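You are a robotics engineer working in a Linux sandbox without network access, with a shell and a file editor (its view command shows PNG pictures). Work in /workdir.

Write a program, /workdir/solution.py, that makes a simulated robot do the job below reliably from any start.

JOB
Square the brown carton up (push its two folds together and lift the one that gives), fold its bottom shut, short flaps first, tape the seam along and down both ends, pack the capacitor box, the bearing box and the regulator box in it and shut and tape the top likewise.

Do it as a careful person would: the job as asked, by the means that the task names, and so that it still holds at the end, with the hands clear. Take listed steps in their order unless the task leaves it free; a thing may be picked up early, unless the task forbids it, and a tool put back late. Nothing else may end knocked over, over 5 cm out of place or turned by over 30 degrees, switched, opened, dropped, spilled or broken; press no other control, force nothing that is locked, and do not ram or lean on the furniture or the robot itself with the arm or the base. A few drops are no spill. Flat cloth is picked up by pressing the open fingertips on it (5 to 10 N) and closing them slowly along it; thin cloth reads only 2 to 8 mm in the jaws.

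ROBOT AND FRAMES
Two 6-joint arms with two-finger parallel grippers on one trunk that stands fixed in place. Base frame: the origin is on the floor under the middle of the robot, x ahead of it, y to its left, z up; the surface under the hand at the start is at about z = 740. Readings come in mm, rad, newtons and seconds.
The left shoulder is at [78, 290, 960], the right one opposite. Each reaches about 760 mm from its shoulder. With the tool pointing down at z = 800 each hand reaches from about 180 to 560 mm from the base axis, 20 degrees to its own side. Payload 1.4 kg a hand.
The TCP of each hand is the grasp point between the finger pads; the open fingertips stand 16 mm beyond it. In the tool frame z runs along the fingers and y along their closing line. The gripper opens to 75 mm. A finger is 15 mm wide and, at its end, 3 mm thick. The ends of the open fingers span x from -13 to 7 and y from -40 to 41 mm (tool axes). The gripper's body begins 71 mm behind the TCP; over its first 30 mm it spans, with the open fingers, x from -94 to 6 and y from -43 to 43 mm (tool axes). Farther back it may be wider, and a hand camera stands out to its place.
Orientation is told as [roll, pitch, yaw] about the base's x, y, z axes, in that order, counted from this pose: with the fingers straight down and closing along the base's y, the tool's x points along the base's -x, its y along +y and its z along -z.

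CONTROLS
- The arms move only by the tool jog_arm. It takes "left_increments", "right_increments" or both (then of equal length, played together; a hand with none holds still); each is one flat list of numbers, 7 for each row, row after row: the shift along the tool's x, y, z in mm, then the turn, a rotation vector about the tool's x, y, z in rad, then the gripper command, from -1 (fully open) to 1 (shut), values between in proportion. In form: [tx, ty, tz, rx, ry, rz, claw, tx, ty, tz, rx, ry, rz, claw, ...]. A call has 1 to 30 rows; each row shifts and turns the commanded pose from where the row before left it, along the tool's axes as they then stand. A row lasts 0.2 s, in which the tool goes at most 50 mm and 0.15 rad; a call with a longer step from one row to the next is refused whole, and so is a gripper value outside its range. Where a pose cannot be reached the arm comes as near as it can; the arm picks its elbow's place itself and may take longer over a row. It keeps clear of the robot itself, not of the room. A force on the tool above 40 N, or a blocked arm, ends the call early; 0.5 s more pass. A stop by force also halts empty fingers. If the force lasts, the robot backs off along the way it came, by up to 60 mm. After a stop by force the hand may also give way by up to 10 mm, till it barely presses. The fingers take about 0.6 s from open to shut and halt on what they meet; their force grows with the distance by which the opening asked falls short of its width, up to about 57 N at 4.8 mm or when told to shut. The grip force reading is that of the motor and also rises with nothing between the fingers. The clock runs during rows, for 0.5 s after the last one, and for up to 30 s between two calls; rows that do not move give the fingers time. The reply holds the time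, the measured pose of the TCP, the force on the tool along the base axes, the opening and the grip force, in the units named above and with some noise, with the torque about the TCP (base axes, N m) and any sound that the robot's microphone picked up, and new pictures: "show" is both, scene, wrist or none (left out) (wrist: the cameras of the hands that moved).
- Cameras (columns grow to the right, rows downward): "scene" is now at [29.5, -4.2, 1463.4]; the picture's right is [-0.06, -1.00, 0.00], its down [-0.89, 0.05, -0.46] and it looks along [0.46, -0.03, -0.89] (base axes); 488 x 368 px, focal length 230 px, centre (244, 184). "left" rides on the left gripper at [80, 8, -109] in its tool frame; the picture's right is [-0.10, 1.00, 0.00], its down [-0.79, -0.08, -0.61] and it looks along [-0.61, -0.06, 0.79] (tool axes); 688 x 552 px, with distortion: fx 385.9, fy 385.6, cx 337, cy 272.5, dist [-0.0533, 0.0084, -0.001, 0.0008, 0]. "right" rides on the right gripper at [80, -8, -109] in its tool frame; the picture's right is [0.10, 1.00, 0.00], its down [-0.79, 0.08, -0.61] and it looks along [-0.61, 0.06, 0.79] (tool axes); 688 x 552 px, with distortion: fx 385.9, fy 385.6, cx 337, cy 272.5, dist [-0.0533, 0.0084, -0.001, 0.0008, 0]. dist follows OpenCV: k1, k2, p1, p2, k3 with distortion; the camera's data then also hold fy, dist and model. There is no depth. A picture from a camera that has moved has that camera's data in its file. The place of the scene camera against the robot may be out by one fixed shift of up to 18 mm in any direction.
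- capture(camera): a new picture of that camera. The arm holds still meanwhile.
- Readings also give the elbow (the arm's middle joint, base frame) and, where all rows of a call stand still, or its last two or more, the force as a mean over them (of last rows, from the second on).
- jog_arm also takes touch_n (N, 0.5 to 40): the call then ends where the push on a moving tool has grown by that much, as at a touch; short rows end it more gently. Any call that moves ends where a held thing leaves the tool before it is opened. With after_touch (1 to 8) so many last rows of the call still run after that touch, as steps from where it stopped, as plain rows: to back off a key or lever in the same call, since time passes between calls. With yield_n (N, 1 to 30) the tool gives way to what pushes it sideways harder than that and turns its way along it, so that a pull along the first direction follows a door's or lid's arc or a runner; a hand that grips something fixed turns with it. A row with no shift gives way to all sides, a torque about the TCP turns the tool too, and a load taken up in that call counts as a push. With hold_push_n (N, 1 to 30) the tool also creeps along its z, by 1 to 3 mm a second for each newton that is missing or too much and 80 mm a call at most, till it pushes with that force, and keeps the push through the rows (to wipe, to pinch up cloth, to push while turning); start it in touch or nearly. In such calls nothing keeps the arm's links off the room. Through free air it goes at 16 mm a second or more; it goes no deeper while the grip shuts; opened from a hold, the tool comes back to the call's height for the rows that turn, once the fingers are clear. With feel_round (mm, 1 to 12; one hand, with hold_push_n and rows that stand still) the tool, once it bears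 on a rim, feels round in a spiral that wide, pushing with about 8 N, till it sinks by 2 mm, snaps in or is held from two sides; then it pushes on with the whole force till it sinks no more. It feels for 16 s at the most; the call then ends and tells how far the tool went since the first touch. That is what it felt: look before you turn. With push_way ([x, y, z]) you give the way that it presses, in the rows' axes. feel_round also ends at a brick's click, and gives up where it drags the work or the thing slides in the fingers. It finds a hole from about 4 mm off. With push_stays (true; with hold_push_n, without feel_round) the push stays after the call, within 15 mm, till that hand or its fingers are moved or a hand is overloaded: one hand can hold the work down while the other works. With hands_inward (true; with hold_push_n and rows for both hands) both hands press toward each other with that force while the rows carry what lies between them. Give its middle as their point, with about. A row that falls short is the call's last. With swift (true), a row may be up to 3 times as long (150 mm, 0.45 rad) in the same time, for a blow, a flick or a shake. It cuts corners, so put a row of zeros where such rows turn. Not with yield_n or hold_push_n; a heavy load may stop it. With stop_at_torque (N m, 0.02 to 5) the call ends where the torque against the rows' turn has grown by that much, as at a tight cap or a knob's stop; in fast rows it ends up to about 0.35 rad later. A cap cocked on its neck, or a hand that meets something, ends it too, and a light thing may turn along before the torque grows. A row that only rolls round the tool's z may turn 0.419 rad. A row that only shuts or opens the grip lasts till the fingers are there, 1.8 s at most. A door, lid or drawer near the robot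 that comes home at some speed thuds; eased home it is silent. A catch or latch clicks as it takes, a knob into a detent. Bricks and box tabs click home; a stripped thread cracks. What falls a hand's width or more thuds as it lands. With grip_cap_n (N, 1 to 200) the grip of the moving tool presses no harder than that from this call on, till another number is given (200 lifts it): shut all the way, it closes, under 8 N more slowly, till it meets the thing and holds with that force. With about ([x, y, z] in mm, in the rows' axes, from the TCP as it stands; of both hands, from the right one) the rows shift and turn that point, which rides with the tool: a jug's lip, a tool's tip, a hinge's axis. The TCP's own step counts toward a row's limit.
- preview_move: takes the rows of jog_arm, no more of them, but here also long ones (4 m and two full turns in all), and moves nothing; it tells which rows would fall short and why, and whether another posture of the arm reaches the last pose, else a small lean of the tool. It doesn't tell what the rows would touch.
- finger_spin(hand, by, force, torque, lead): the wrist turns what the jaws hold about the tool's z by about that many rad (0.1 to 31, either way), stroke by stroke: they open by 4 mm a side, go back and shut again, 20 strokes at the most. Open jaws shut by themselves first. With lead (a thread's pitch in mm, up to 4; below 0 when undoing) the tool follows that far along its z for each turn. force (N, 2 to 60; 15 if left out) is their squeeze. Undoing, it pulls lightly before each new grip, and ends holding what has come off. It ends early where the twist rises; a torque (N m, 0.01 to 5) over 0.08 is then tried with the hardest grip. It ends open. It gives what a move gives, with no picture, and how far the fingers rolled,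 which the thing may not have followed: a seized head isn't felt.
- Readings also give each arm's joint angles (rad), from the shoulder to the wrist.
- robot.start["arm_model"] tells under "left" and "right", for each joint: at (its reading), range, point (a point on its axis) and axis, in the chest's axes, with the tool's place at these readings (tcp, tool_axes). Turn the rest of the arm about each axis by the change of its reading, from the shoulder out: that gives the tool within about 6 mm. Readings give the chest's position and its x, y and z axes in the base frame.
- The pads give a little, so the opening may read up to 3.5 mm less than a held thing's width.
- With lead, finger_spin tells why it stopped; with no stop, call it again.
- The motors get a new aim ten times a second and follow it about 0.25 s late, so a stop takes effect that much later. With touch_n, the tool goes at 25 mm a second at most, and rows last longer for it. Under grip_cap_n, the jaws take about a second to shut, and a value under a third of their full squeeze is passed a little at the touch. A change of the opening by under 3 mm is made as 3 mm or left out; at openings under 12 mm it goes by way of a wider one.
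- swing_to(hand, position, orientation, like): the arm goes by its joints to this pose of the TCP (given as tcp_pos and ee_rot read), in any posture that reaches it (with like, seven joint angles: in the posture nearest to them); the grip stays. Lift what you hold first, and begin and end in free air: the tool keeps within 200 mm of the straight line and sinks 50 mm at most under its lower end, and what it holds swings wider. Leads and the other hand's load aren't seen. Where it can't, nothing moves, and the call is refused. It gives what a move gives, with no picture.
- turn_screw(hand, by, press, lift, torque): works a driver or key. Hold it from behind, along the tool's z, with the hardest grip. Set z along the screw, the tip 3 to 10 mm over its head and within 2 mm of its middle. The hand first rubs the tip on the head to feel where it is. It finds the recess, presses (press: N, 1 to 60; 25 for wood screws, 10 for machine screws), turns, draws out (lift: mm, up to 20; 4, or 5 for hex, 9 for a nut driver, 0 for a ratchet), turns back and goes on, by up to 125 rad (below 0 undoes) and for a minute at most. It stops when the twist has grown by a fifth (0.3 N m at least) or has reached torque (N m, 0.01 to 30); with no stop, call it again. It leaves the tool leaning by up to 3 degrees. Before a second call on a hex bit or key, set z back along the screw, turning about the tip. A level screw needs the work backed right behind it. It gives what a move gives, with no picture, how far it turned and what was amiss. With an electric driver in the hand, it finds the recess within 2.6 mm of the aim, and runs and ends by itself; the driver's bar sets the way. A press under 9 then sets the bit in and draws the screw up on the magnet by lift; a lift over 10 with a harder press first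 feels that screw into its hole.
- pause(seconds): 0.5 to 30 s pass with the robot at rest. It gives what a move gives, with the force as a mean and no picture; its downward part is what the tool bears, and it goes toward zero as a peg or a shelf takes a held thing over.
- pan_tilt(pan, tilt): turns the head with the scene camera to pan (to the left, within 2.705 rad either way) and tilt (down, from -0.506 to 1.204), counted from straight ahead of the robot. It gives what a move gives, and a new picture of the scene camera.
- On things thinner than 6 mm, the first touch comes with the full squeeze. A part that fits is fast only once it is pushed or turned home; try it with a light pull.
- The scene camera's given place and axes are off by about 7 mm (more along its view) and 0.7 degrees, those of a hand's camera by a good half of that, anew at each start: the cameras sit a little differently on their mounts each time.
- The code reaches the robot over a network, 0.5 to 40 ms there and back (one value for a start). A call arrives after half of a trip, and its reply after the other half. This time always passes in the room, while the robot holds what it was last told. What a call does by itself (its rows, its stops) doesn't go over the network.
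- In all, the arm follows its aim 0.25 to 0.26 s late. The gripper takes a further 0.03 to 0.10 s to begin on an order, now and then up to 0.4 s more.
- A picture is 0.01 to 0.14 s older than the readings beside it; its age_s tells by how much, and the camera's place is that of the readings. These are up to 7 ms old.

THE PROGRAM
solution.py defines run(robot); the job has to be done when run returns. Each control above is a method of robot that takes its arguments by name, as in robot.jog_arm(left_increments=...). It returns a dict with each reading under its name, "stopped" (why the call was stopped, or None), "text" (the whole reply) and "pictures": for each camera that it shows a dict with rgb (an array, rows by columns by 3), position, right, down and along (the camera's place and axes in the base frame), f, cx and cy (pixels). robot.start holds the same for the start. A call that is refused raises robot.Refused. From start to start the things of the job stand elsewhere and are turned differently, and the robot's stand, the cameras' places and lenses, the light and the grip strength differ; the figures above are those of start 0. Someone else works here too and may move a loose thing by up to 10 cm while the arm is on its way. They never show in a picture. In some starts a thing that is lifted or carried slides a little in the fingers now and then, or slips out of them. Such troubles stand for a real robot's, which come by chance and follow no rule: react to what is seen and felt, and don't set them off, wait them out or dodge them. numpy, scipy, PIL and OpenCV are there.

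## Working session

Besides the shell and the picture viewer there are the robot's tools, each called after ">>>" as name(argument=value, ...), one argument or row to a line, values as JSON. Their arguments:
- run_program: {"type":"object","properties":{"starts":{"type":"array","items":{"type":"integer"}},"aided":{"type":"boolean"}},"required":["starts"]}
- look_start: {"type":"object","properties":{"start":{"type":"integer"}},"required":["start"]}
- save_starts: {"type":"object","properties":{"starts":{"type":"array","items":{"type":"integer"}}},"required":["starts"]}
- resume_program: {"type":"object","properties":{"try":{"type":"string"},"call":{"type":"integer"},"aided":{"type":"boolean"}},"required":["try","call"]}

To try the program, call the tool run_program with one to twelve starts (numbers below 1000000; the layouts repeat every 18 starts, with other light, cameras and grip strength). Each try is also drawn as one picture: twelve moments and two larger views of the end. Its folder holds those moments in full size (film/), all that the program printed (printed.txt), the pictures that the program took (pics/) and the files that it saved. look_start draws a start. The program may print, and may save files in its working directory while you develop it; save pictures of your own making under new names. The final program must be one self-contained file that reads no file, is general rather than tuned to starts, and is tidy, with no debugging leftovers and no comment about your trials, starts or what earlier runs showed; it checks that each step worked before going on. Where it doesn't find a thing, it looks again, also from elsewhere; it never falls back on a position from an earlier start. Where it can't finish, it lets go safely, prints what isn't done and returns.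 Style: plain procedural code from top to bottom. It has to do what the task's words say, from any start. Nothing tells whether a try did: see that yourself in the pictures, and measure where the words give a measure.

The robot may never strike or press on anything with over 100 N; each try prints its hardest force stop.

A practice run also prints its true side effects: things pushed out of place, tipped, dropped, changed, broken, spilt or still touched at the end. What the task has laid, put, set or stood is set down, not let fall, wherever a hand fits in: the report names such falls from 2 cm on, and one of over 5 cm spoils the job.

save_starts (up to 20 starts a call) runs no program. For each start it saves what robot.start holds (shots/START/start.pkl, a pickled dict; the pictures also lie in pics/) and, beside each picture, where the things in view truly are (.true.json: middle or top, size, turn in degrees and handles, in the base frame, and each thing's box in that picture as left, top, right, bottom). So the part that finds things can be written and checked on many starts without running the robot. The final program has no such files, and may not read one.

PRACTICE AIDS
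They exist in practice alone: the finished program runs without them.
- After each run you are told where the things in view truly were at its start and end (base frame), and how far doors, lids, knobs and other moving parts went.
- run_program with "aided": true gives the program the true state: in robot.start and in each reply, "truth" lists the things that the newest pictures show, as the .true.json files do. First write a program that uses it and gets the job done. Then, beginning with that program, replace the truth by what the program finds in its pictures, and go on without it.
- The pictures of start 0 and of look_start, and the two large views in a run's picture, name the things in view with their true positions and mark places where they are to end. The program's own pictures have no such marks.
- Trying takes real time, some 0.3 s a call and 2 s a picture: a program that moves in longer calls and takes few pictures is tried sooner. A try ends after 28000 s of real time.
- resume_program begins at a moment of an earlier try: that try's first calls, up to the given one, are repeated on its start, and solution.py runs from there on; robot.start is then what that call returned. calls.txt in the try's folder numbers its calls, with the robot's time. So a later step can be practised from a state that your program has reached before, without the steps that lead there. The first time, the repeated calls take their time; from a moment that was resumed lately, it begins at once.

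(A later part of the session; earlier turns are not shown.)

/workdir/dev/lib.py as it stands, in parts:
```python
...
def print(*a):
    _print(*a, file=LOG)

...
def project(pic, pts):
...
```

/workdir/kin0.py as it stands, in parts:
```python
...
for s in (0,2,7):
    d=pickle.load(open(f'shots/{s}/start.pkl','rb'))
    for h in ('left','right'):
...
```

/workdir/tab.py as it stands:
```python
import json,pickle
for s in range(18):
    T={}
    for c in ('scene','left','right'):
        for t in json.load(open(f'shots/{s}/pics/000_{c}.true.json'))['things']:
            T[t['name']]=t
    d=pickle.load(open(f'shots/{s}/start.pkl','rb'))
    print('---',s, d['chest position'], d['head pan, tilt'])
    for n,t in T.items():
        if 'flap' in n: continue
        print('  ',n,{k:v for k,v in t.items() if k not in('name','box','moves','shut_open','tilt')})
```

```bash
cd /workdir/dev; for f in e10 e18 e19 e20 e21 e22 e23 e24 e25 dry util sheet; do echo "#### $f"; cat $f.py; done; ls /workdir /workdir/shots | head -80
```

```text
#### e10
def run(robot):
    begin(robot,'021_start17',25)
    c, C, th = true_carton()
    u, v, w = C.T
    m = walls(th)['back'][0] + V(0, -105, 1.75)
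    g = c + C @ m
    R = axes(v * np.cos(D(8)) - Z * np.sin(D(8)), u)
    travel(PARK['left'], (g - 30 * v + 150 * Z, R), claw=-1); move(right=(g - 50 * v + 60 * Z, R))
    move(right=[(g - 50 * v + 10 * Z, R), (g, R)], step=20); tell('right')
    grip('right', 1); angles('pinched')
    G = V(335,-90,740) + 127 * Z + rot(-u, D(90)) @ C @ m
    for t in (.2,.4,.6,.8, 1):
        move(right=(g + (G - g) * t + 8 * Z * t + 50 * Z * np.sin(t * np.pi), rot(-u, D(80) * t) @ R), step=20, spin=.08); angles()
    move(right=(G, S['aim']['right'][1]), step=8); angles(); tell('right')
    grip('right', -1); move(right=(G + V(-20, 0, 70), rot(-u, D(55)) @ R)); travel(right=PARK['right']); see('stood')
#### e18
def run(robot):
    begin(robot,'035_start17',151)
    p,R=pose('left'); move((p,R),claw=-1); move((p+70*Z,R),(V(300,-400,1000),ry(-.5)@DOWN))
    for name in ('back','front'):
        cc=true_carton(); h,a,n,up=hinge(name,cc=cc)
        def pt(al,depth=24,r=55):
            d=Z*np.cos(D(al))-n*np.sin(D(al))
            return P(h+(depth-110)*a+r*d,axes(a-.35*d,-d))
        travel(pt(0,-30,100),claw=-.2); move([pt(0,-30,60),pt(0)],step=15); angles('at'); print(grip('left',1))
        for al in (0,10,20,35,50,65,80,90):
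            p,R=pt(al); move(loaded('left',(p,R),-6*Z,R.T@(h-30*a-p),min(al/40,.35)*np.cross(n,Z)),step=10); angles(al); print('   ',tip('left')-p-R@TIP,force('left'),S['r']['left_ft_torque'],S['r']['left_finger_gap'])
        snap()
        move([pt(70),pt(45)],step=10); grip('left',.2); move(pt(45,-30)); angles('out')
    snap()
#### e19
def run(robot):
    begin(robot,'036_start17',184)
    c,C,th=true_carton(); u=C[:,0]; top=c+52*Z; R=axes(-Z+u,-u)
    travel(P(top-120*u+110*Z,R),claw=-1); move(P(top-40*u+70*Z,R))
    for z,F in ((45,0),(25,3),(10,6),(0,12),(0,16)):
        move(loaded('left',P(top-40*u+z*Z,R),-F*Z),step=10); angles((z,F)); print('   ',tip('left'),force('left'))
    snap()
    travel(right=(V(300,-400,950),DOWN)); take_gun(20)
    c,C,th=true_carton(); u=C[:,0]; top=c+52*Z
    travel(right=gunaim(top+170*u-50*Z,-u,-5)); gun(); see()
#### e20
def run(robot):
    begin(robot,'037_start17',200)
    c,C,th=true_carton(); u=C[:,0]; top=c+52*Z; S['seam']=top,u,c
    true_grasp(); go(160,-55,-12,0,0); true_grasp()
    go(135,-55,-12,0,0); go(124,-55,-12,-5,0)
    go(124,-30,-12,-5,0); go(124,-5,-5,-5,0); go(124,5,-3,-2,0); go(118,15,-2,-1,0); go(110,18,-2,0,-1); go(100,12,-2,-1,-6); snap('scene','left')
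    go(70,12,0,0,-8); go(50,12,0,0,-8); snap('scene','left')
    go(40,12,0,0,-14); go(30,12,0,0,-16)
    p,R=pose('left'); move([(p,R),(p+30*Z,R),(p+40*Z-150*u+60*np.cross(Z,u),R)]); go(0,12,0,0,-16); snap('scene','left')
#### e21
def run(robot):
    begin(robot,'040_start17',221)
    top,u,c=S['seam']; n=np.cross(Z,u)
    travel(within('left',top-90*u+110*n+10*Z,axes(-Z+.35*u-.3*n,-u+n)))
    go(20,12,3,0,-3); go(20,25,3,0,0); snap('left'); go(20,45,10,0,0); snap('left','scene');  go(20,80,20,0,0); snap('left','scene')
    go(30,25,20,0,0); go(30,12,20,0,-5); go(0,12,20,-1,-5); go(-30,12,20,-1,-5); snap('left')
#### e22
def run(robot):
    begin(robot,'041_start17',236)
    top,u,c=S['seam']; n=np.cross(Z,u)
    R=axes(-Z-.6*n+.8*u,-Z)
    move(within('left',top-50*u+90*n+30*Z,R),claw=1); move(within('left',top-10*u+58*n+20*Z,R)); move(loaded('left',within('left',top-10*u+58*n+4*Z,R),-12*Z),step=10); tell('left')
    go(-70,12,30,-1,-5); go(-100,12,40,-1,-5); go(-116,12,45,0,-3); go(-122,8,50,1,-2); go(-123,0,52,3,-1); go(-123,-15,52,4,0); go(-123,-35,52,4,0);go(-123,-60,52,4,0); snap('left','scene'); tell('left')
    for lam in (45,40,35,30,25,20): go(-123,-60,lam,4,0)
    go(-170,-55,20,0,0); snap('left','scene')
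#### e23
def run(robot):
    begin(robot)
    travel((V(330,300,950),DOWN),(V(330,-300,950),DOWN),claw=1)
    def rows(h,ws):
        out=[]; p,R=S['aim'][h]
        for q,Q in ws:
            out+=[*(R.T@(q-p)),*rotvec(R.T@Q),1.0]; p,R=q,Q
        return [float(x) for x in out]
    r=robot.preview_move(left_increments=rows('left',[(V(330,300-10*i,950),DOWN) for i in range(1,31)]),right_increments=rows('right',[(V(330,-300+10*i,950),DOWN) for i in range(1,31)]))
    print(r['text'])
    r=robot.preview_move(right_increments=rows('right',[(V(330-10*i,-300+10*i,950),DOWN) for i in range(1,31)]))
    print(r['text'])
#### e24
def run(robot):
    begin(robot,'023_start17',39)
    h,a,n,up=hinge('front'); home=V(300,-20,h[2])
    short_flap('left','right',h,a,home,110); snap()
    h,a,n,up=hinge('front')
    short_flap('right','left',h,-a,home,110); snap()
    travel(right=(V(300,-400,1000),ry(-.5)@DOWN))
    long_flap('back',(425,-130,-40)); snap()
#### e25
def run(robot):
    begin(robot,'046_start17',82)
    A=S['aim']['left']; p,R=pose('left')
    for T in (0,10,30,60,120):
        t=time.time()
        for i in range(T//10): call('pause',seconds=10)
        angles('held %d %.1f'%(T,time.time()-t))
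        move([(p+20*Z-15*Y,R),(p+75*Z-10*Y,rx(-.35)@R)],step=15); angles('out'); call('pause',seconds=10); angles('10 s')
        move([(p+20*Z-15*Y,R),A],step=15); angles('in')
#### dry
"""reach check of solution.py against an ideal arm; the truth stays as it was"""
import os,pickle,sys,numpy as np,json
os.makedirs('/tmp/dry',exist_ok=True); os.chdir('/tmp/dry')
g={}; exec(compile(open('/workdir/solution.py').read(),'/workdir/solution.py','exec'),g)
S=g['S']
def call(name,ends=None,**kw):
    S['n']+=1
    for t in start['truth']:
        if 'gun' in t['name']: S['truth'].setdefault(t['name'],t)
    for h in ends or ():
        S['aim'][h]=ends[h]; S['r'][h+'_tcp_pos']=ends[h][0]
        S['r'][h+'_ee_rot']=g['Rotation'].from_matrix(ends[h][1]@g['DOWN']).as_euler('xyz')
        S['r'][h+'_joint angles']=np.insert(g['ik'](h,*ends[h])[0],2,0)
    return {'stopped':None,'text':'time: 0','pictures':start['pictures']}
g['call']=call
g['print']=lambda *a: print(*a) if len(sys.argv)>1 or 'Error' in str(a[0]) else None
K=os.environ.get('START','17'); start=pickle.load(open(f'/workdir/shots/{K}/start.pkl','rb')); start['truth']=json.load(open(f'/workdir/shots/{K}/pics/000_scene.true.json'))['things']
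class R: pass
R.start=start
g['run'](R); print('dry end',S['n'])
#### util
import glob,pickle
exec(open('/workdir/dev/kin.py').read()+open('/workdir/dev/lib.py').read())
def rundir(n): return sorted(glob.glob(f'/workdir/runs/{int(n):03d}_*'))[-1]
def states(n):
    out=[]
    with open(rundir(n)+'/states.pkl','rb') as f:
        while True:
            try: out.append(pickle.load(f))
            except EOFError: return out
#### sheet
import sys,glob,os,cv2,numpy as np
# usage: sheet.py RUN pattern [cols] [scale] ; scene pictures are cropped
run=sorted(glob.glob(f'/workdir/runs/{sys.argv[1]}*'))[-1]
pats=sys.argv[2].split(',')
fs=[]
for p in pats:
    if p.isdigit(): fs+=sorted(glob.glob(f'{run}/c{int(p):04d}_*.*g'))
    elif '-' in p and p.replace('-','').isdigit():
        a,b=map(int,p.split('-')); fs+=[f for f in sorted(glob.glob(f'{run}/c[0-9]*_*.*g')) if a<=int(os.path.basename(f)[1:5])<=b]
    else: fs+=sorted(glob.glob(f'{run}/{p}'))
cols=int(sys.argv[3]) if len(sys.argv)>3 else 3
w=int(sys.argv[4]) if len(sys.argv)>4 else 460
h=w*4//5
rows=-(-len(fs)//cols)
W=np.zeros((rows*h,cols*w,3),np.uint8)
for i,f in enumerate(fs):
    im=cv2.imread(f)
    if im.shape[1]==488:
        if not os.environ.get('FULL'): im=im[40:280,120:420]
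    elif im.shape[1]==688: im=im[::-1,::-1]
    im=cv2.resize(im,(w,h),interpolation=cv2.INTER_CUBIC if im.shape[1]<w else cv2.INTER_AREA)
    cv2.putText(im,os.path.basename(f)[:-4],(4,14),0,.5,(0,255,255),1)
    W[i//cols*h:i//cols*h+h,i%cols*w:i%cols*w+w]=im
cv2.imwrite('/workdir/pics/s.png',W)
/workdir:
__pycache__
dev
kin0.py
l
pics
runs
shots
solution.py
start0
tab.py

/workdir/shots:
0
1
10
11
12
13
14
15
16
17
2
3
4
5
6
7
8
9
```

```bash
cd /workdir; ls runs/042*/ | head -40; ls runs/042*/film; cat start0/pics/000_scene.json | head -40
```

```text
c0241_left.png
c0246_left.png
c0247_scene.png
c0250_left.png
c0253_left.png
c0255_left.png
calls.txt
film
film.png
log.txt
pics
printed.txt
solution.py
states.pkl
00_343s.png
01_343s.png
02_362s.png
03_362s.png
04_362s.png
05_362s.png
06_369s.png
07_369s.png
08_369s.png
09_369s.png
10_376s.png
11_376s.png
{"position": [29.5, -4.2, 1463.4], "right": [-0.0554, -0.9985, 0.0], "down": [-0.8867, 0.0492, -0.4598], "along": [0.4591, -0.0255, -0.888], "f": 230.1, "cx": 244.0, "cy": 184.0, "age_s": 0.022}
```

View /workdir/start0/pics/000_scene.png

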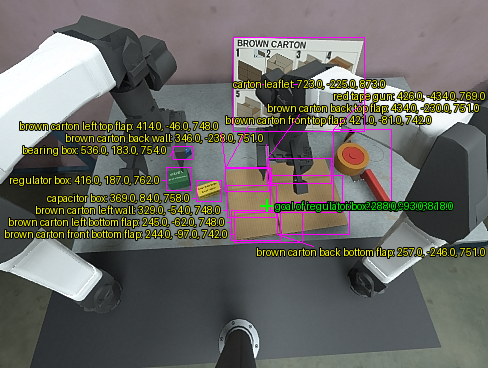

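```bash
cd /workdir; python3 - <<'E'
import json
t=json.load(open('shots/0/pics/000_scene.true.json'))
for k,v in t.items():
    if k!='things': print(k,v)
for x in t['things']: print(json.dumps(x))
E
python3 tab.py 2>/dev/null | head -40
```

```text
time_s 0.0
{"name": "brown carton", "centre": [332.0, -89.0, 742.0], "size": [220.0, 101.0, 4.0], "yaw": -85.0, "tilt": 0, "foot_top_z": [740.0, 743.0]}
{"name": "capacitor box", "centre": [369.0, 84.0, 758.0], "size": [75.0, 36.0, 36.0], "yaw": -72.0, "tilt": 0, "foot_top_z": [740.0, 776.0], "box": [196, 180, 221, 201]}
{"name": "brown carton inside", "top": [288.0, -93.0, 818.0], "size": [208.0, 138.0], "yaw": -85.0}
{"name": "bearing box", "centre": [536.0, 183.0, 754.0], "size": [50.0, 40.0, 28.0], "yaw": 44.0, "tilt": 0, "foot_top_z": [740.0, 768.0], "box": [173, 146, 192, 159]}
{"name": "regulator box", "centre": [416.0, 187.0, 762.0], "size": [70.0, 50.0, 45.0], "yaw": 102.0, "tilt": 0, "foot_top_z": [740.0, 785.0], "box": [166, 167, 191, 190]}
{"name": "brown carton left wall", "centre": [329.0, -54.0, 748.0], "moves": "turns", "axis": [-1.0, -0.09, 0.0], "pivot": [336.0, -129.0, 749.0], "now": 2.0, "shut_open": [90.0, 0.0], "box": [227, 185, 276, 217]}
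{"name": "brown carton left bottom flap", "centre": [245.0, -62.0, 748.0], "handles": [[217.0, -88.0, 749.0]], "moves": "turns", "axis": [0.09, -1.0, 0.03], "pivot": [283.0, -58.0, 748.0], "now": 0.0, "shut_open": [90.0, 0.0], "box": [231, 210, 280, 240]}
{"name": "brown carton front bottom flap", "centre": [244.0, -97.0, 742.0], "handles": [[211.0, -64.0, 742.0]], "moves": "turns", "axis": [-0.09, 1.0, 0.0], "pivot": [282.0, -94.0, 742.0], "now": 0.0, "shut_open": [90.0, 0.0], "box": [234, 212, 302, 242]}
{"name": "brown carton back wall", "centre": [346.0, -238.0, 751.0], "moves": "turns", "axis": [-1.0, -0.09, 0.0], "pivot": [356.0, -348.0, 749.0], "now": 178.0, "shut_open": [90.0, 0.0], "box": [270, 175, 342, 212]}
{"name": "brown carton left top flap", "centre": [414.0, -46.0, 748.0], "handles": [[443.0, -44.0, 748.0]], "moves": "turns", "axis": [-0.09, 1.0, -0.03], "pivot": [376.0, -50.0, 748.0], "now": 0.0, "shut_open": [90.0, 0.0], "box": [225, 167, 269, 191]}
{"name": "brown carton back bottom flap", "centre": [257.0, -246.0, 751.0], "handles": [[231.0, -285.0, 751.0]], "moves": "turns", "axis": [0.09, -1.0, 0.0], "pivot": [296.0, -243.0, 751.0], "now": 0.0, "shut_open": [90.0, 0.0], "box": [277, 202, 349, 234]}
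{"name": "brown carton front top flap", "centre": [421.0, -81.0, 742.0], "handles": [[451.0, -78.0, 742.0]], "moves": "turns", "axis": [0.09, -1.0, 0.0], "pivot": [383.0, -84.0, 742.0], "now": 0.0, "shut_open": [90.0, 0.0], "box": [225, 168, 271, 185]}
{"name": "brown carton back top flap", "centre": [434.0, -230.0, 751.0], "handles": [[464.0, -228.0, 751.0]], "moves": "turns", "axis": [-0.09, 1.0, 0.0], "pivot": [396.0, -234.0, 751.0], "now": 0.0, "shut_open": [90.0, 0.0], "box": [267, 158, 331, 183]}
{"name": "red tape gun", "centre": [426.0, -434.0, 769.0], "size": [307.0, 125.0, 58.0], "yaw": 14.0, "tilt": 0, "foot_top_z": [740.0, 798.0], "handles": [[339.0, -473.0, 769.0]], "box": [333, 129, 391, 207]}
{"name": "carton leaflet", "centre": [723.0, -225.0, 873.0], "size": [420.0, 193.0, 265.0], "yaw": -96.0, "tilt": 0, "foot_top_z": [740.0, 1005.0], "box": [233, 37, 364, 131]}
--- 0 [-0.1, 0.1, 959.9] [-0.056, 1.093]
   brown carton {'centre': [332.0, -89.0, 742.0], 'size': [220.0, 101.0, 4.0], 'yaw': -85.0, 'foot_top_z': [740.0, 743.0]}
   capacitor box {'centre': [369.0, 84.0, 758.0], 'size': [75.0, 36.0, 36.0], 'yaw': -72.0, 'foot_top_z': [740.0, 776.0]}
   brown carton inside {'top': [288.0, -93.0, 818.0], 'size': [208.0, 138.0], 'yaw': -85.0}
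   bearing box {'centre': [536.0, 183.0, 754.0], 'size': [50.0, 40.0, 28.0], 'yaw': 44.0, 'foot_top_z': [740.0, 768.0]}
   regulator box {'centre': [416.0, 187.0, 762.0], 'size': [70.0, 50.0, 45.0], 'yaw': 102.0, 'foot_top_z': [740.0, 785.0]}
   brown carton left wall {'centre': [329.0, -54.0, 748.0], 'axis': [-1.0, -0.09, 0.0], 'pivot': [336.0, -129.0, 749.0], 'now': 2.0}
   brown carton back wall {'centre': [346.0, -238.0, 751.0], 'axis': [-1.0, -0.09, 0.0], 'pivot': [356.0, -348.0, 749.0], 'now': 178.0}
   red tape gun {'centre': [426.0, -434.0, 769.0], 'size': [307.0, 125.0, 58.0], 'yaw': 14.0, 'foot_top_z': [740.0, 798.0], 'handles': [[339.0, -473.0, 769.0]]}
   carton leaflet {'centre': [723.0, -225.0, 873.0], 'size': [420.0, 193.0, 265.0], 'yaw': -96.0, 'foot_top_z': [740.0, 1005.0]}
--- 1 [0.0, -0.3, 960.1] [0.094, 1.058]
   brown carton {'centre': [445.0, -152.0, 742.0], 'size': [220.0, 101.0, 4.0], 'yaw': -88.0, 'foot_top_z': [740.0, 743.0]}
   capacitor box {'centre': [353.0, 257.0, 758.0], 'size': [75.0, 36.0, 36.0], 'yaw': 151.0, 'foot_top_z': [740.0, 776.0]}
   brown carton inside {'top': [401.0, -153.0, 818.0], 'size': [208.0, 138.0], 'yaw': -88.0}
   bearing box {'centre': [486.0, 185.0, 754.0], 'size': [50.0, 40.0, 28.0], 'yaw': -122.0, 'foot_top_z': [740.0, 768.0]}
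   regulator box {'centre': [378.0, 42.0, 762.0], 'size': [70.0, 50.0, 45.0], 'yaw': 155.0, 'foot_top_z': [740.0, 785.0]}
   brown carton left wall {'centre': [444.0, -116.0, 748.0], 'axis': [-1.0, -0.03, 0.0], 'pivot': [447.0, -191.0, 749.0], 'now': 2.0}
   brown carton back wall {'centre': [450.0, -301.0, 751.0], 'axis': [-1.0, -0.03, 0.0], 'pivot': [454.0, -411.0, 749.0], 'now': 178.0}
   red tape gun {'centre': [467.0, -522.0, 769.0], 'size': [307.0, 125.0, 58.0], 'yaw': 9.0, 'foot_top_z': [740.0, 798.0], 'handles': [[377.0, -553.0, 769.0]]}
--- 2 [-0.0, 0.1, 959.9] [-0.443, 1.112]
   brown carton {'centre': [472.0, -201.0, 742.0], 'size': [220.0, 101.0, 4.0], 'yaw': -88.0, 'foot_top_z': [740.0, 743.0]}
   capacitor box {'centre': [511.0, -22.0, 758.0], 'size': [75.0, 36.0, 36.0], 'yaw': 82.0, 'foot_top_z': [740.0, 776.0]}
   brown carton inside {'top': [428.0, -202.0, 818.0], 'size': [208.0, 138.0], 'yaw': -88.0}
   bearing box {'centre': [266.0, 55.0, 754.0], 'size': [50.0, 40.0, 28.0], 'yaw': 83.0, 'foot_top_z': [740.0, 768.0]}
   regulator box {'centre': [365.0, -45.0, 762.0], 'size': [70.0, 50.0, 45.0], 'yaw': -175.0, 'foot_top_z': [740.0, 785.0]}
   brown carton left wall {'centre': [471.0, -166.0, 748.0], 'axis': [-1.0, -0.03, 0.0], 'pivot': [473.0, -241.0, 749.0], 'now': 2.0}
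   brown carton back wall {'centre': [476.0, -351.0, 751.0], 'axis': [-1.0, -0.03, 0.0], 'pivot': [479.0, -461.0, 749.0], 'now': 178.0}
--- 3 [0.0, -0.0, 960.1] [0.021, 1.079]
   capacitor box {'centre': [516.0, -5.0, 758.0], 'size': [75.0, 36.0, 36.0], 'yaw': 11.0, 'foot_top_z': [740.0, 776.0]}
   brown carton inside {'top': [482.0, -195.0, 818.0], 'size': [208.0, 138.0], 'yaw': -103.0}
   bearing box {'centre': [303.0, -87.0, 754.0], 'size': [50.0, 40.0, 28.0], 'yaw': 14.0, 'foot_top_z': [740.0, 768.0]}
   regulator box {'centre': [454.0, 195.0, 762.0], 'size': [70.0, 50.0, 45.0], 'yaw': -26.0, 'foot_top_z': [740.0, 785.0]}
   brown carton back wall {'centre': [491.0, -351.0, 751.0], 'axis': [-0.97, 0.23, 0.0], 'pivot': [466.0, -459.0, 749.0], 'now': 178.0}
   brown carton left wall {'centre': [533.0, -171.0, 748.0], 'axis': [-0.97, 0.23, 0.0], 'pivot': [516.0, -244.0, 749.0], 'now': 2.0}
--- 4 [0.1, -0.2, 960.1] [-0.038, 1.129]
   brown carton {'centre': [440.0, -175.0, 742.0], 'size': [220.0, 101.0, 4.0], 'yaw': -90.0, 'foot_top_z': [740.0, 743.0]}
   capacitor box {'centre': [302.0, -25.0, 758.0], 'size': [75.0, 36.0, 36.0], 'yaw': -4.0, 'foot_top_z': [740.0, 776.0]}
   brown carton inside {'top': [395.0, -175.0, 818.0], 'size': [208.0, 138.0], 'yaw': -90.0}
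   bearing box {'centre': [430.0, 42.0, 754.0], 'size': [50.0, 40.0, 28.0], 'yaw': 141.0, 'foot_top_z': [740.0, 768.0]}
   regulator box {'centre': [361.0, 126.0, 762.0], 'size': [70.0, 50.0, 45.0], 'yaw': -96.0, 'foot_top_z': [740.0, 785.0]}
```

View /workdir/runs/042_start17/film.png

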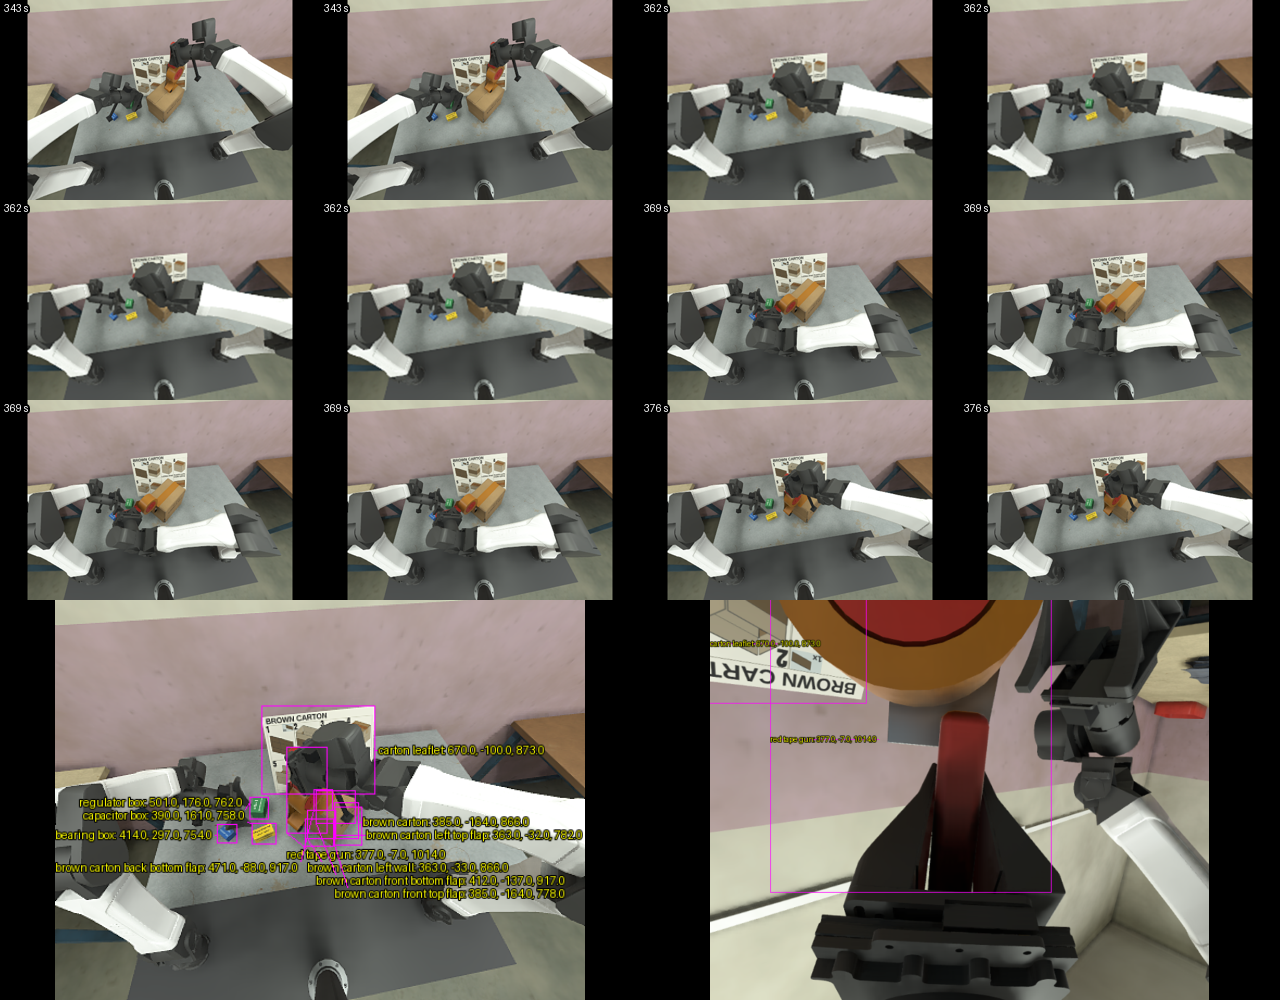

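```bash
cd /workdir; ls pics; ls runs | head -60; grep -il leaflet runs/00*/solution.py; ls runs/003*/ runs/004*/
```

```text
all0.png
all1.png
m0.png
m1.png
s.png
002_start1
003_start0
004_start17
005_start17
006_start17
007_start17
008_start17
009_start17
010_start17
011_start17
012_start17
013_start17
014_start17
015_start17
016_start13
017_start17
018_start17
019_start17
020_start17
021_start17
022_start17
023_start17
024_start17
025_start17
026_start17
027_start17
028_start17
029_start17
030_start16
031_start17
032_start17
033_start17
034_start17
035_start17
036_start17
037_start17
038_start17
039_start17
040_start17
041_start17
042_start17
043_start17
044_start17
045_start17
046_start17
047_start17
048_start17
runs/003_start0/:
calls.txt
film
film.png
pics
printed.txt
solution.py

runs/004_start17/:
c0004_scene.png
c0006_right.png
c0008_right.png
c0010_right.png
c0012_right.png
c0022_left.png
c0023_right.png
c0024_scene.png
c0027_scene.png
c0029_scene.png
c0031_scene.png
c0033_scene.png
c0035_scene.png
c0037_scene.png
c0039_scene.png
c0041_scene.png
c0043_scene.png
c0045_scene.png
c0047_scene.png
c0049_scene.png
c0050_left.png
c0051_right.png
c0053_scene.png
c0055_scene.png
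calls.txt
film
film.png
pics
printed.txt
solution.py
states.pkl
```

```bash
cd /workdir; python3 dev/sheet.py 004 6-23 3 460
```

```text
(no output)
```

View /workdir/pics/s.png

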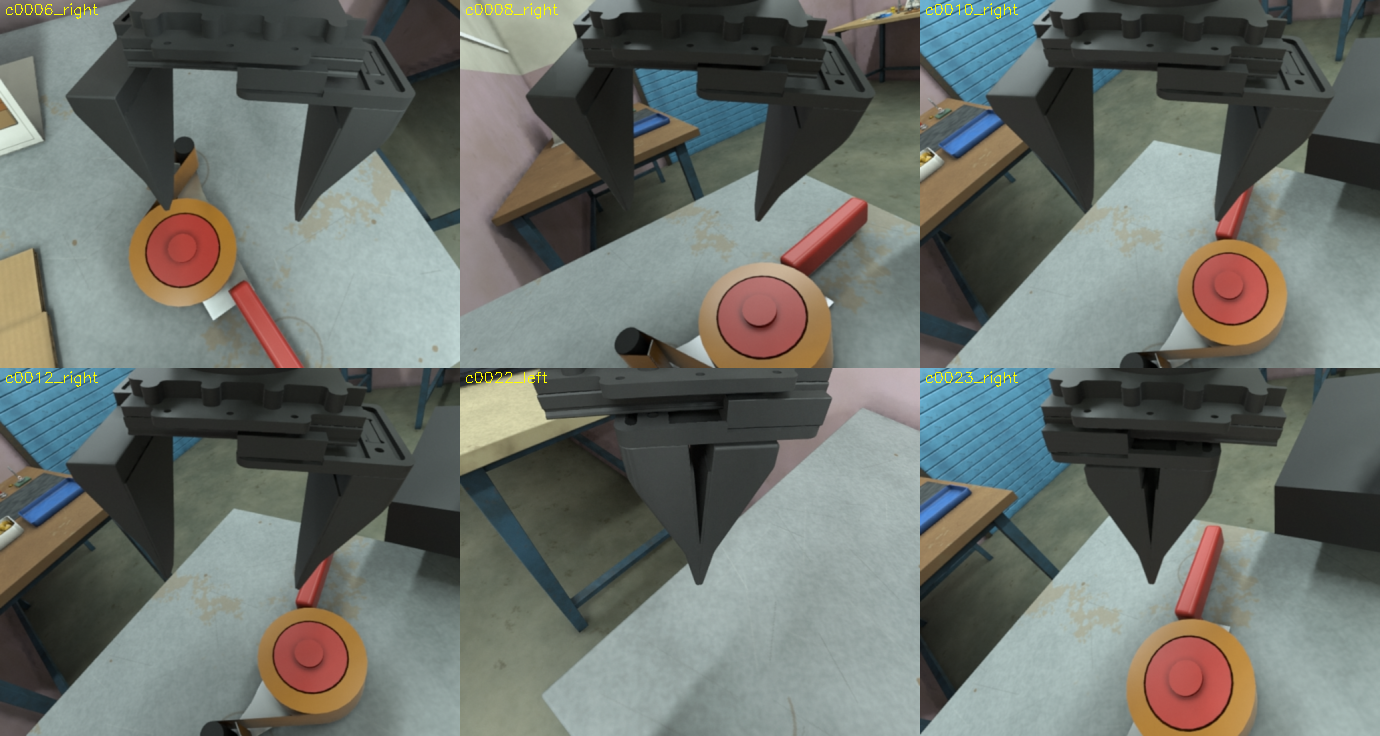

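```bash
cd /workdir; ls runs/003_start0/pics runs/002_start1/pics; python3 dev/sheet.py 003 'pics/*right*.png,pics/*left*.png' 3 460
```

```text
runs/002_start1/pics:
000_left.json
000_left.png
000_right.json
000_right.png
000_scene.json
000_scene.png

runs/003_start0/pics:
000_left.json
000_left.png
000_right.json
000_right.png
000_scene.json
000_scene.png
034_right.json
034_right.png
035_right.json
035_right.png
037_right.json
037_right.png
038_right.json
038_right.png
039_right.json
039_right.png
040_right.json
040_right.png
042_right.json
042_right.png
043_right.json
043_right.png
045_scene.json
045_scene.png
```

View /workdir/pics/s.png

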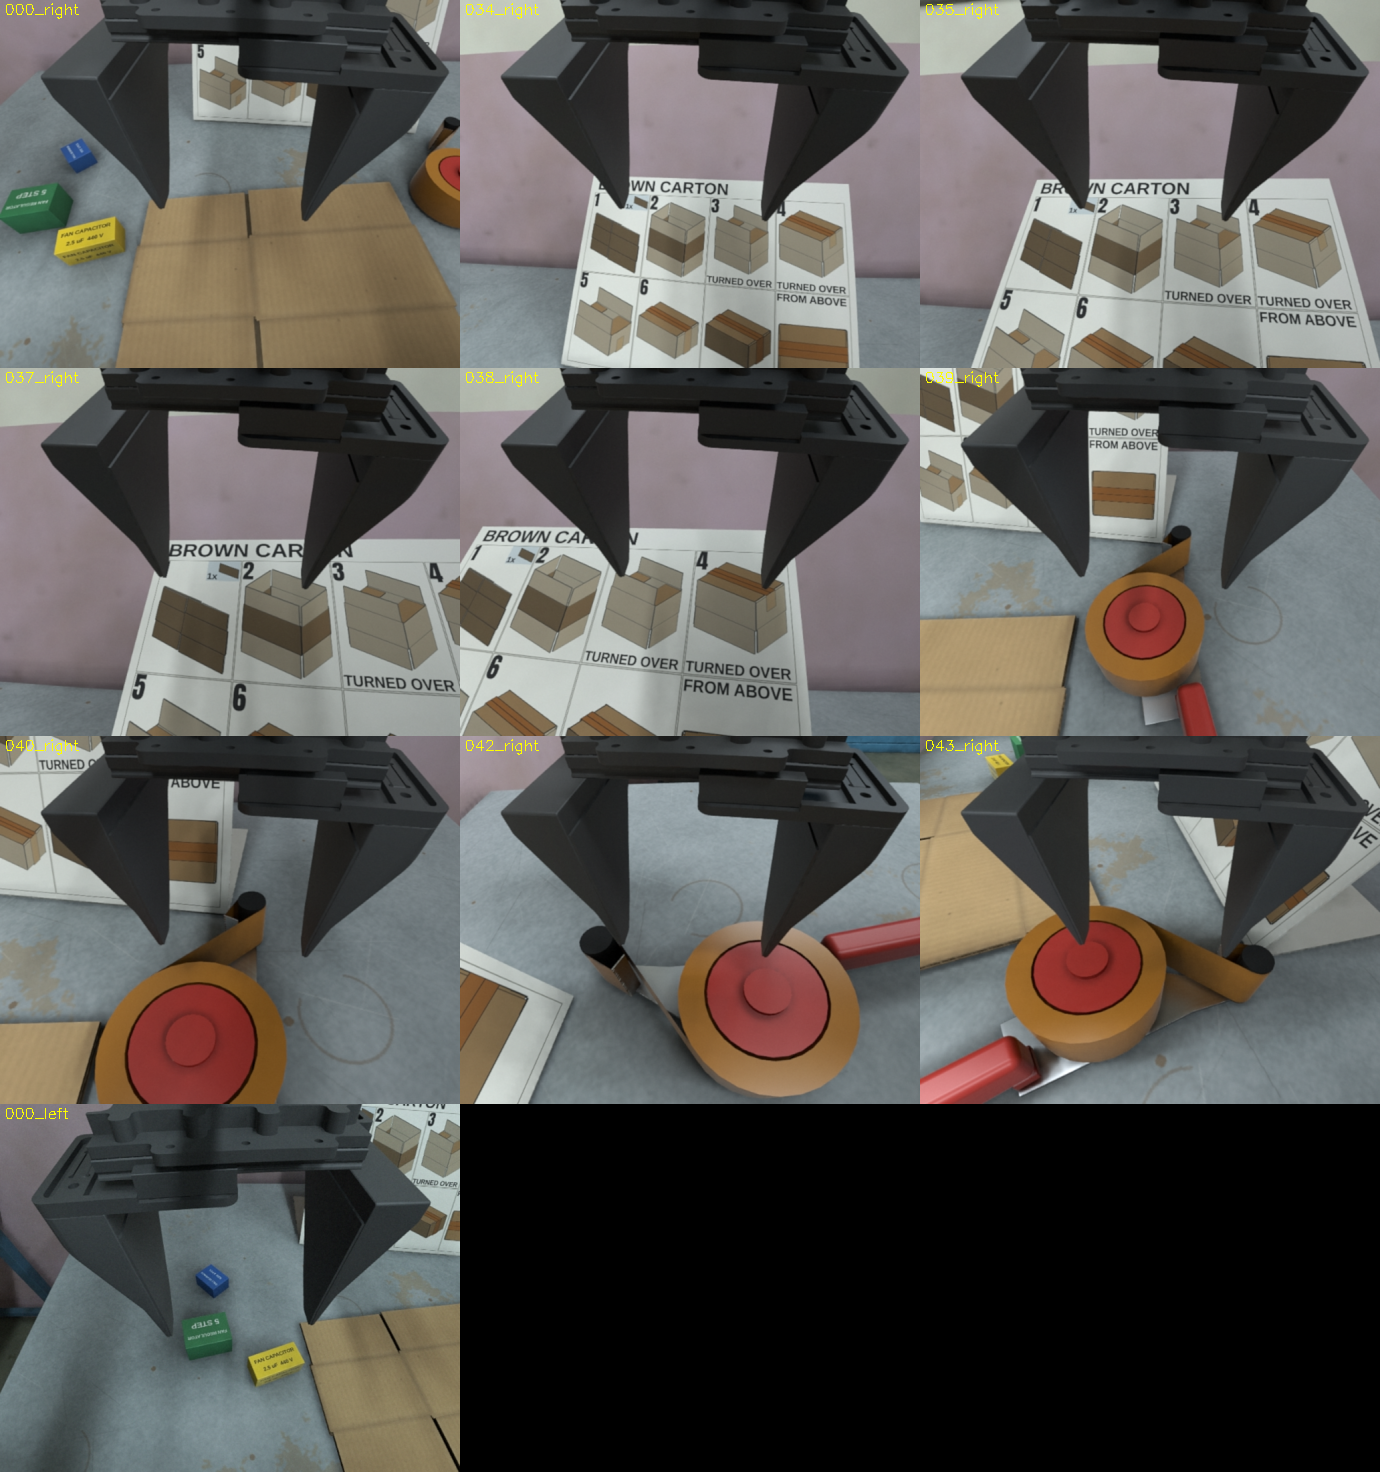

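```bash
cd /workdir; python3 - <<'E'
import json,glob,numpy as np
for k in range(18):
    T={}
    for f in glob.glob(f'shots/{k}/pics/*.true.json'):
        for t in json.load(open(f))['things']: T[t['name']]=t
    g=lambda n:(T[n].get('centre',T[n].get('top'))[:2],T[n]['yaw']) if n in T else None
    print(k,'leaf',g('carton leaflet'),'gun',g('red tape gun'),'in',g('brown carton inside'),[g(n) and g(n)[0] for n in('capacitor box','bearing box','regulator box')])
E
```

```text
0 leaf ([723.0, -225.0], -96.0) gun ([426.0, -434.0], 14.0) in ([288.0, -93.0], -85.0) [[369.0, 84.0], [536.0, 183.0], [416.0, 187.0]]
1 leaf None gun ([467.0, -522.0], 9.0) in ([401.0, -153.0], -88.0) [[353.0, 257.0], [486.0, 185.0], [378.0, 42.0]]
2 leaf None gun None in ([428.0, -202.0], -88.0) [[511.0, -22.0], [266.0, 55.0], [365.0, -45.0]]
3 leaf None gun None in ([482.0, -195.0], -103.0) [[516.0, -5.0], [303.0, -87.0], [454.0, 195.0]]
4 leaf None gun None in ([395.0, -175.0], -90.0) [[302.0, -25.0], [430.0, 42.0], [361.0, 126.0]]
5 leaf None gun None in ([415.0, -3.0], -102.0) [[323.0, 314.0], [310.0, 151.0], [514.0, 247.0]]
6 leaf None gun None in ([331.0, -157.0], -81.0) [[348.0, 160.0], [414.0, 45.0], [502.0, 148.0]]
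7 leaf ([719.0, -250.0], -90.0) gun ([354.0, -616.0], 10.0) in ([296.0, -208.0], -99.0) [[398.0, 137.0], [274.0, 27.0], [506.0, 126.0]]
8 leaf None gun None in ([496.0, -183.0], -103.0) [[351.0, -29.0], [372.0, 69.0], [543.0, 102.0]]
9 leaf None gun ([365.0, -667.0], 16.0) in ([433.0, -210.0], -76.0) [[268.0, -6.0], [277.0, -84.0], [531.0, 12.0]]
10 leaf ([669.0, -200.0], -90.0) gun ([304.0, -566.0], 10.0) in ([245.0, -125.0], -90.0) [[424.0, 26.0], [283.0, 155.0], [427.0, 170.0]]
11 leaf None gun ([367.0, -548.0], 3.0) in ([296.0, -145.0], -88.0) [[232.0, 101.0], [504.0, 117.0], [437.0, 233.0]]
12 leaf None gun None in ([393.0, -233.0], -83.0) [[405.0, -35.0], [550.0, -30.0], [605.0, 68.0]]
13 leaf None gun None in ([425.0, -78.0], -102.0) [[257.0, 167.0], [605.0, 115.0], [409.0, 190.0]]
14 leaf None gun ([466.0, -621.0], 2.0) in ([378.0, -210.0], -61.0) [[414.0, 105.0], [513.0, 166.0], [618.0, -21.0]]
15 leaf None gun None in ([306.0, 2.0], -85.0) [[532.0, 264.0], [614.0, 100.0], [438.0, 223.0]]
16 leaf None gun ([374.0, -470.0], 10.0) in ([330.0, -69.0], -87.0) [[365.0, 196.0], [471.0, 190.0], [423.0, 92.0]]
17 leaf ([669.0, -100.0], -90.0) gun ([304.0, -466.0], 10.0) in ([245.0, -25.0], -90.0) [[392.0, 158.0], [414.0, 297.0], [501.0, 176.0]]
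```

View /workdir/pics/all0.png

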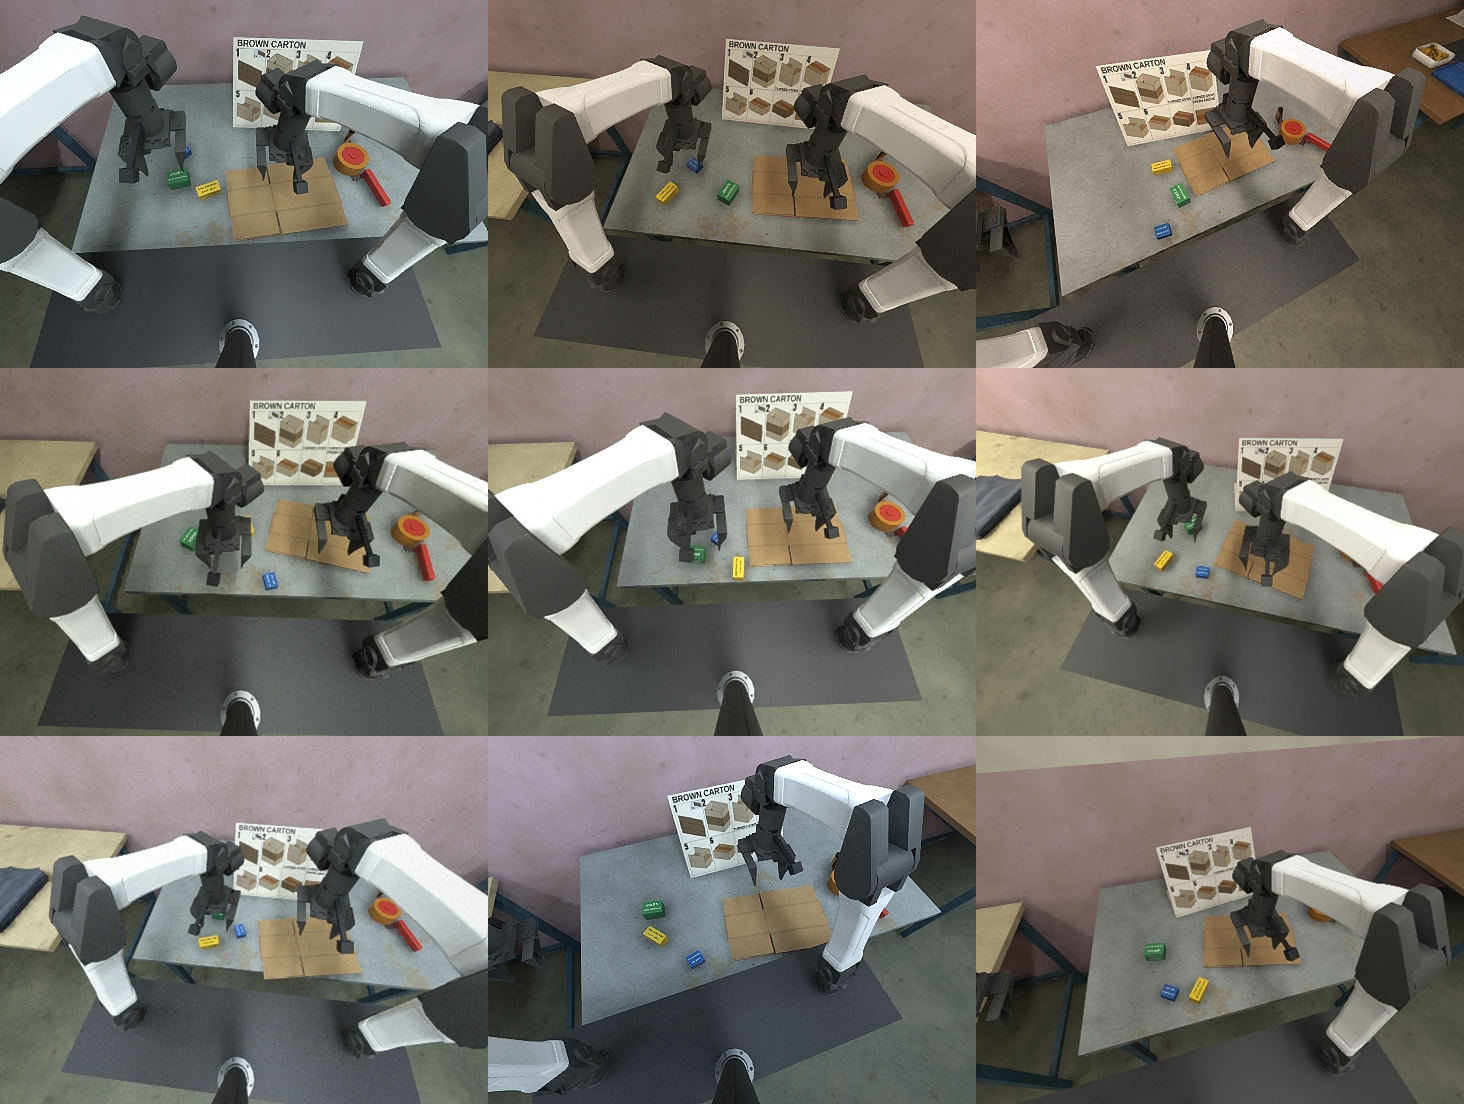

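```bash
cd /workdir; python3 - <<'E'
import sys; sys.path.insert(0,'dev')
exec(open('dev/util.py').read())
k=5
xs=np.arange(900,100,-k); ys=np.arange(700,-900,-k)
G=np.stack(np.meshgrid(xs,ys,indexing='ij')+(np.full((len(xs),len(ys)),740.),),-1)
ims=[]
for s in range(18):
    p=pickle.load(open(f'shots/{s}/start.pkl','rb'))['pictures']['scene']
    uv=project(p,G).astype(np.float32)
    im=cv2.remap(p['rgb'][:,:,::-1].copy(),uv[...,0],uv[...,1],cv2.INTER_LINEAR)
    for x in (200,400,600): cv2.line(im,(0,(900-x)//k),(400,(900-x)//k),(0,255,255),1)
    for y in (400,0,-400): cv2.line(im,((700-y)//k,0),((700-y)//k,300),(0,255,255),1)
    cv2.putText(im,str(s),(3,14),0,.5,(0,0,255),2)
    ims.append(im)
ims+=[ims[0]*0]*2
cv2.imwrite('pics/s.png',np.vstack([np.hstack(ims[i:i+4]) for i in range(0,20,4)]))
E
```

```text
(no output)
```

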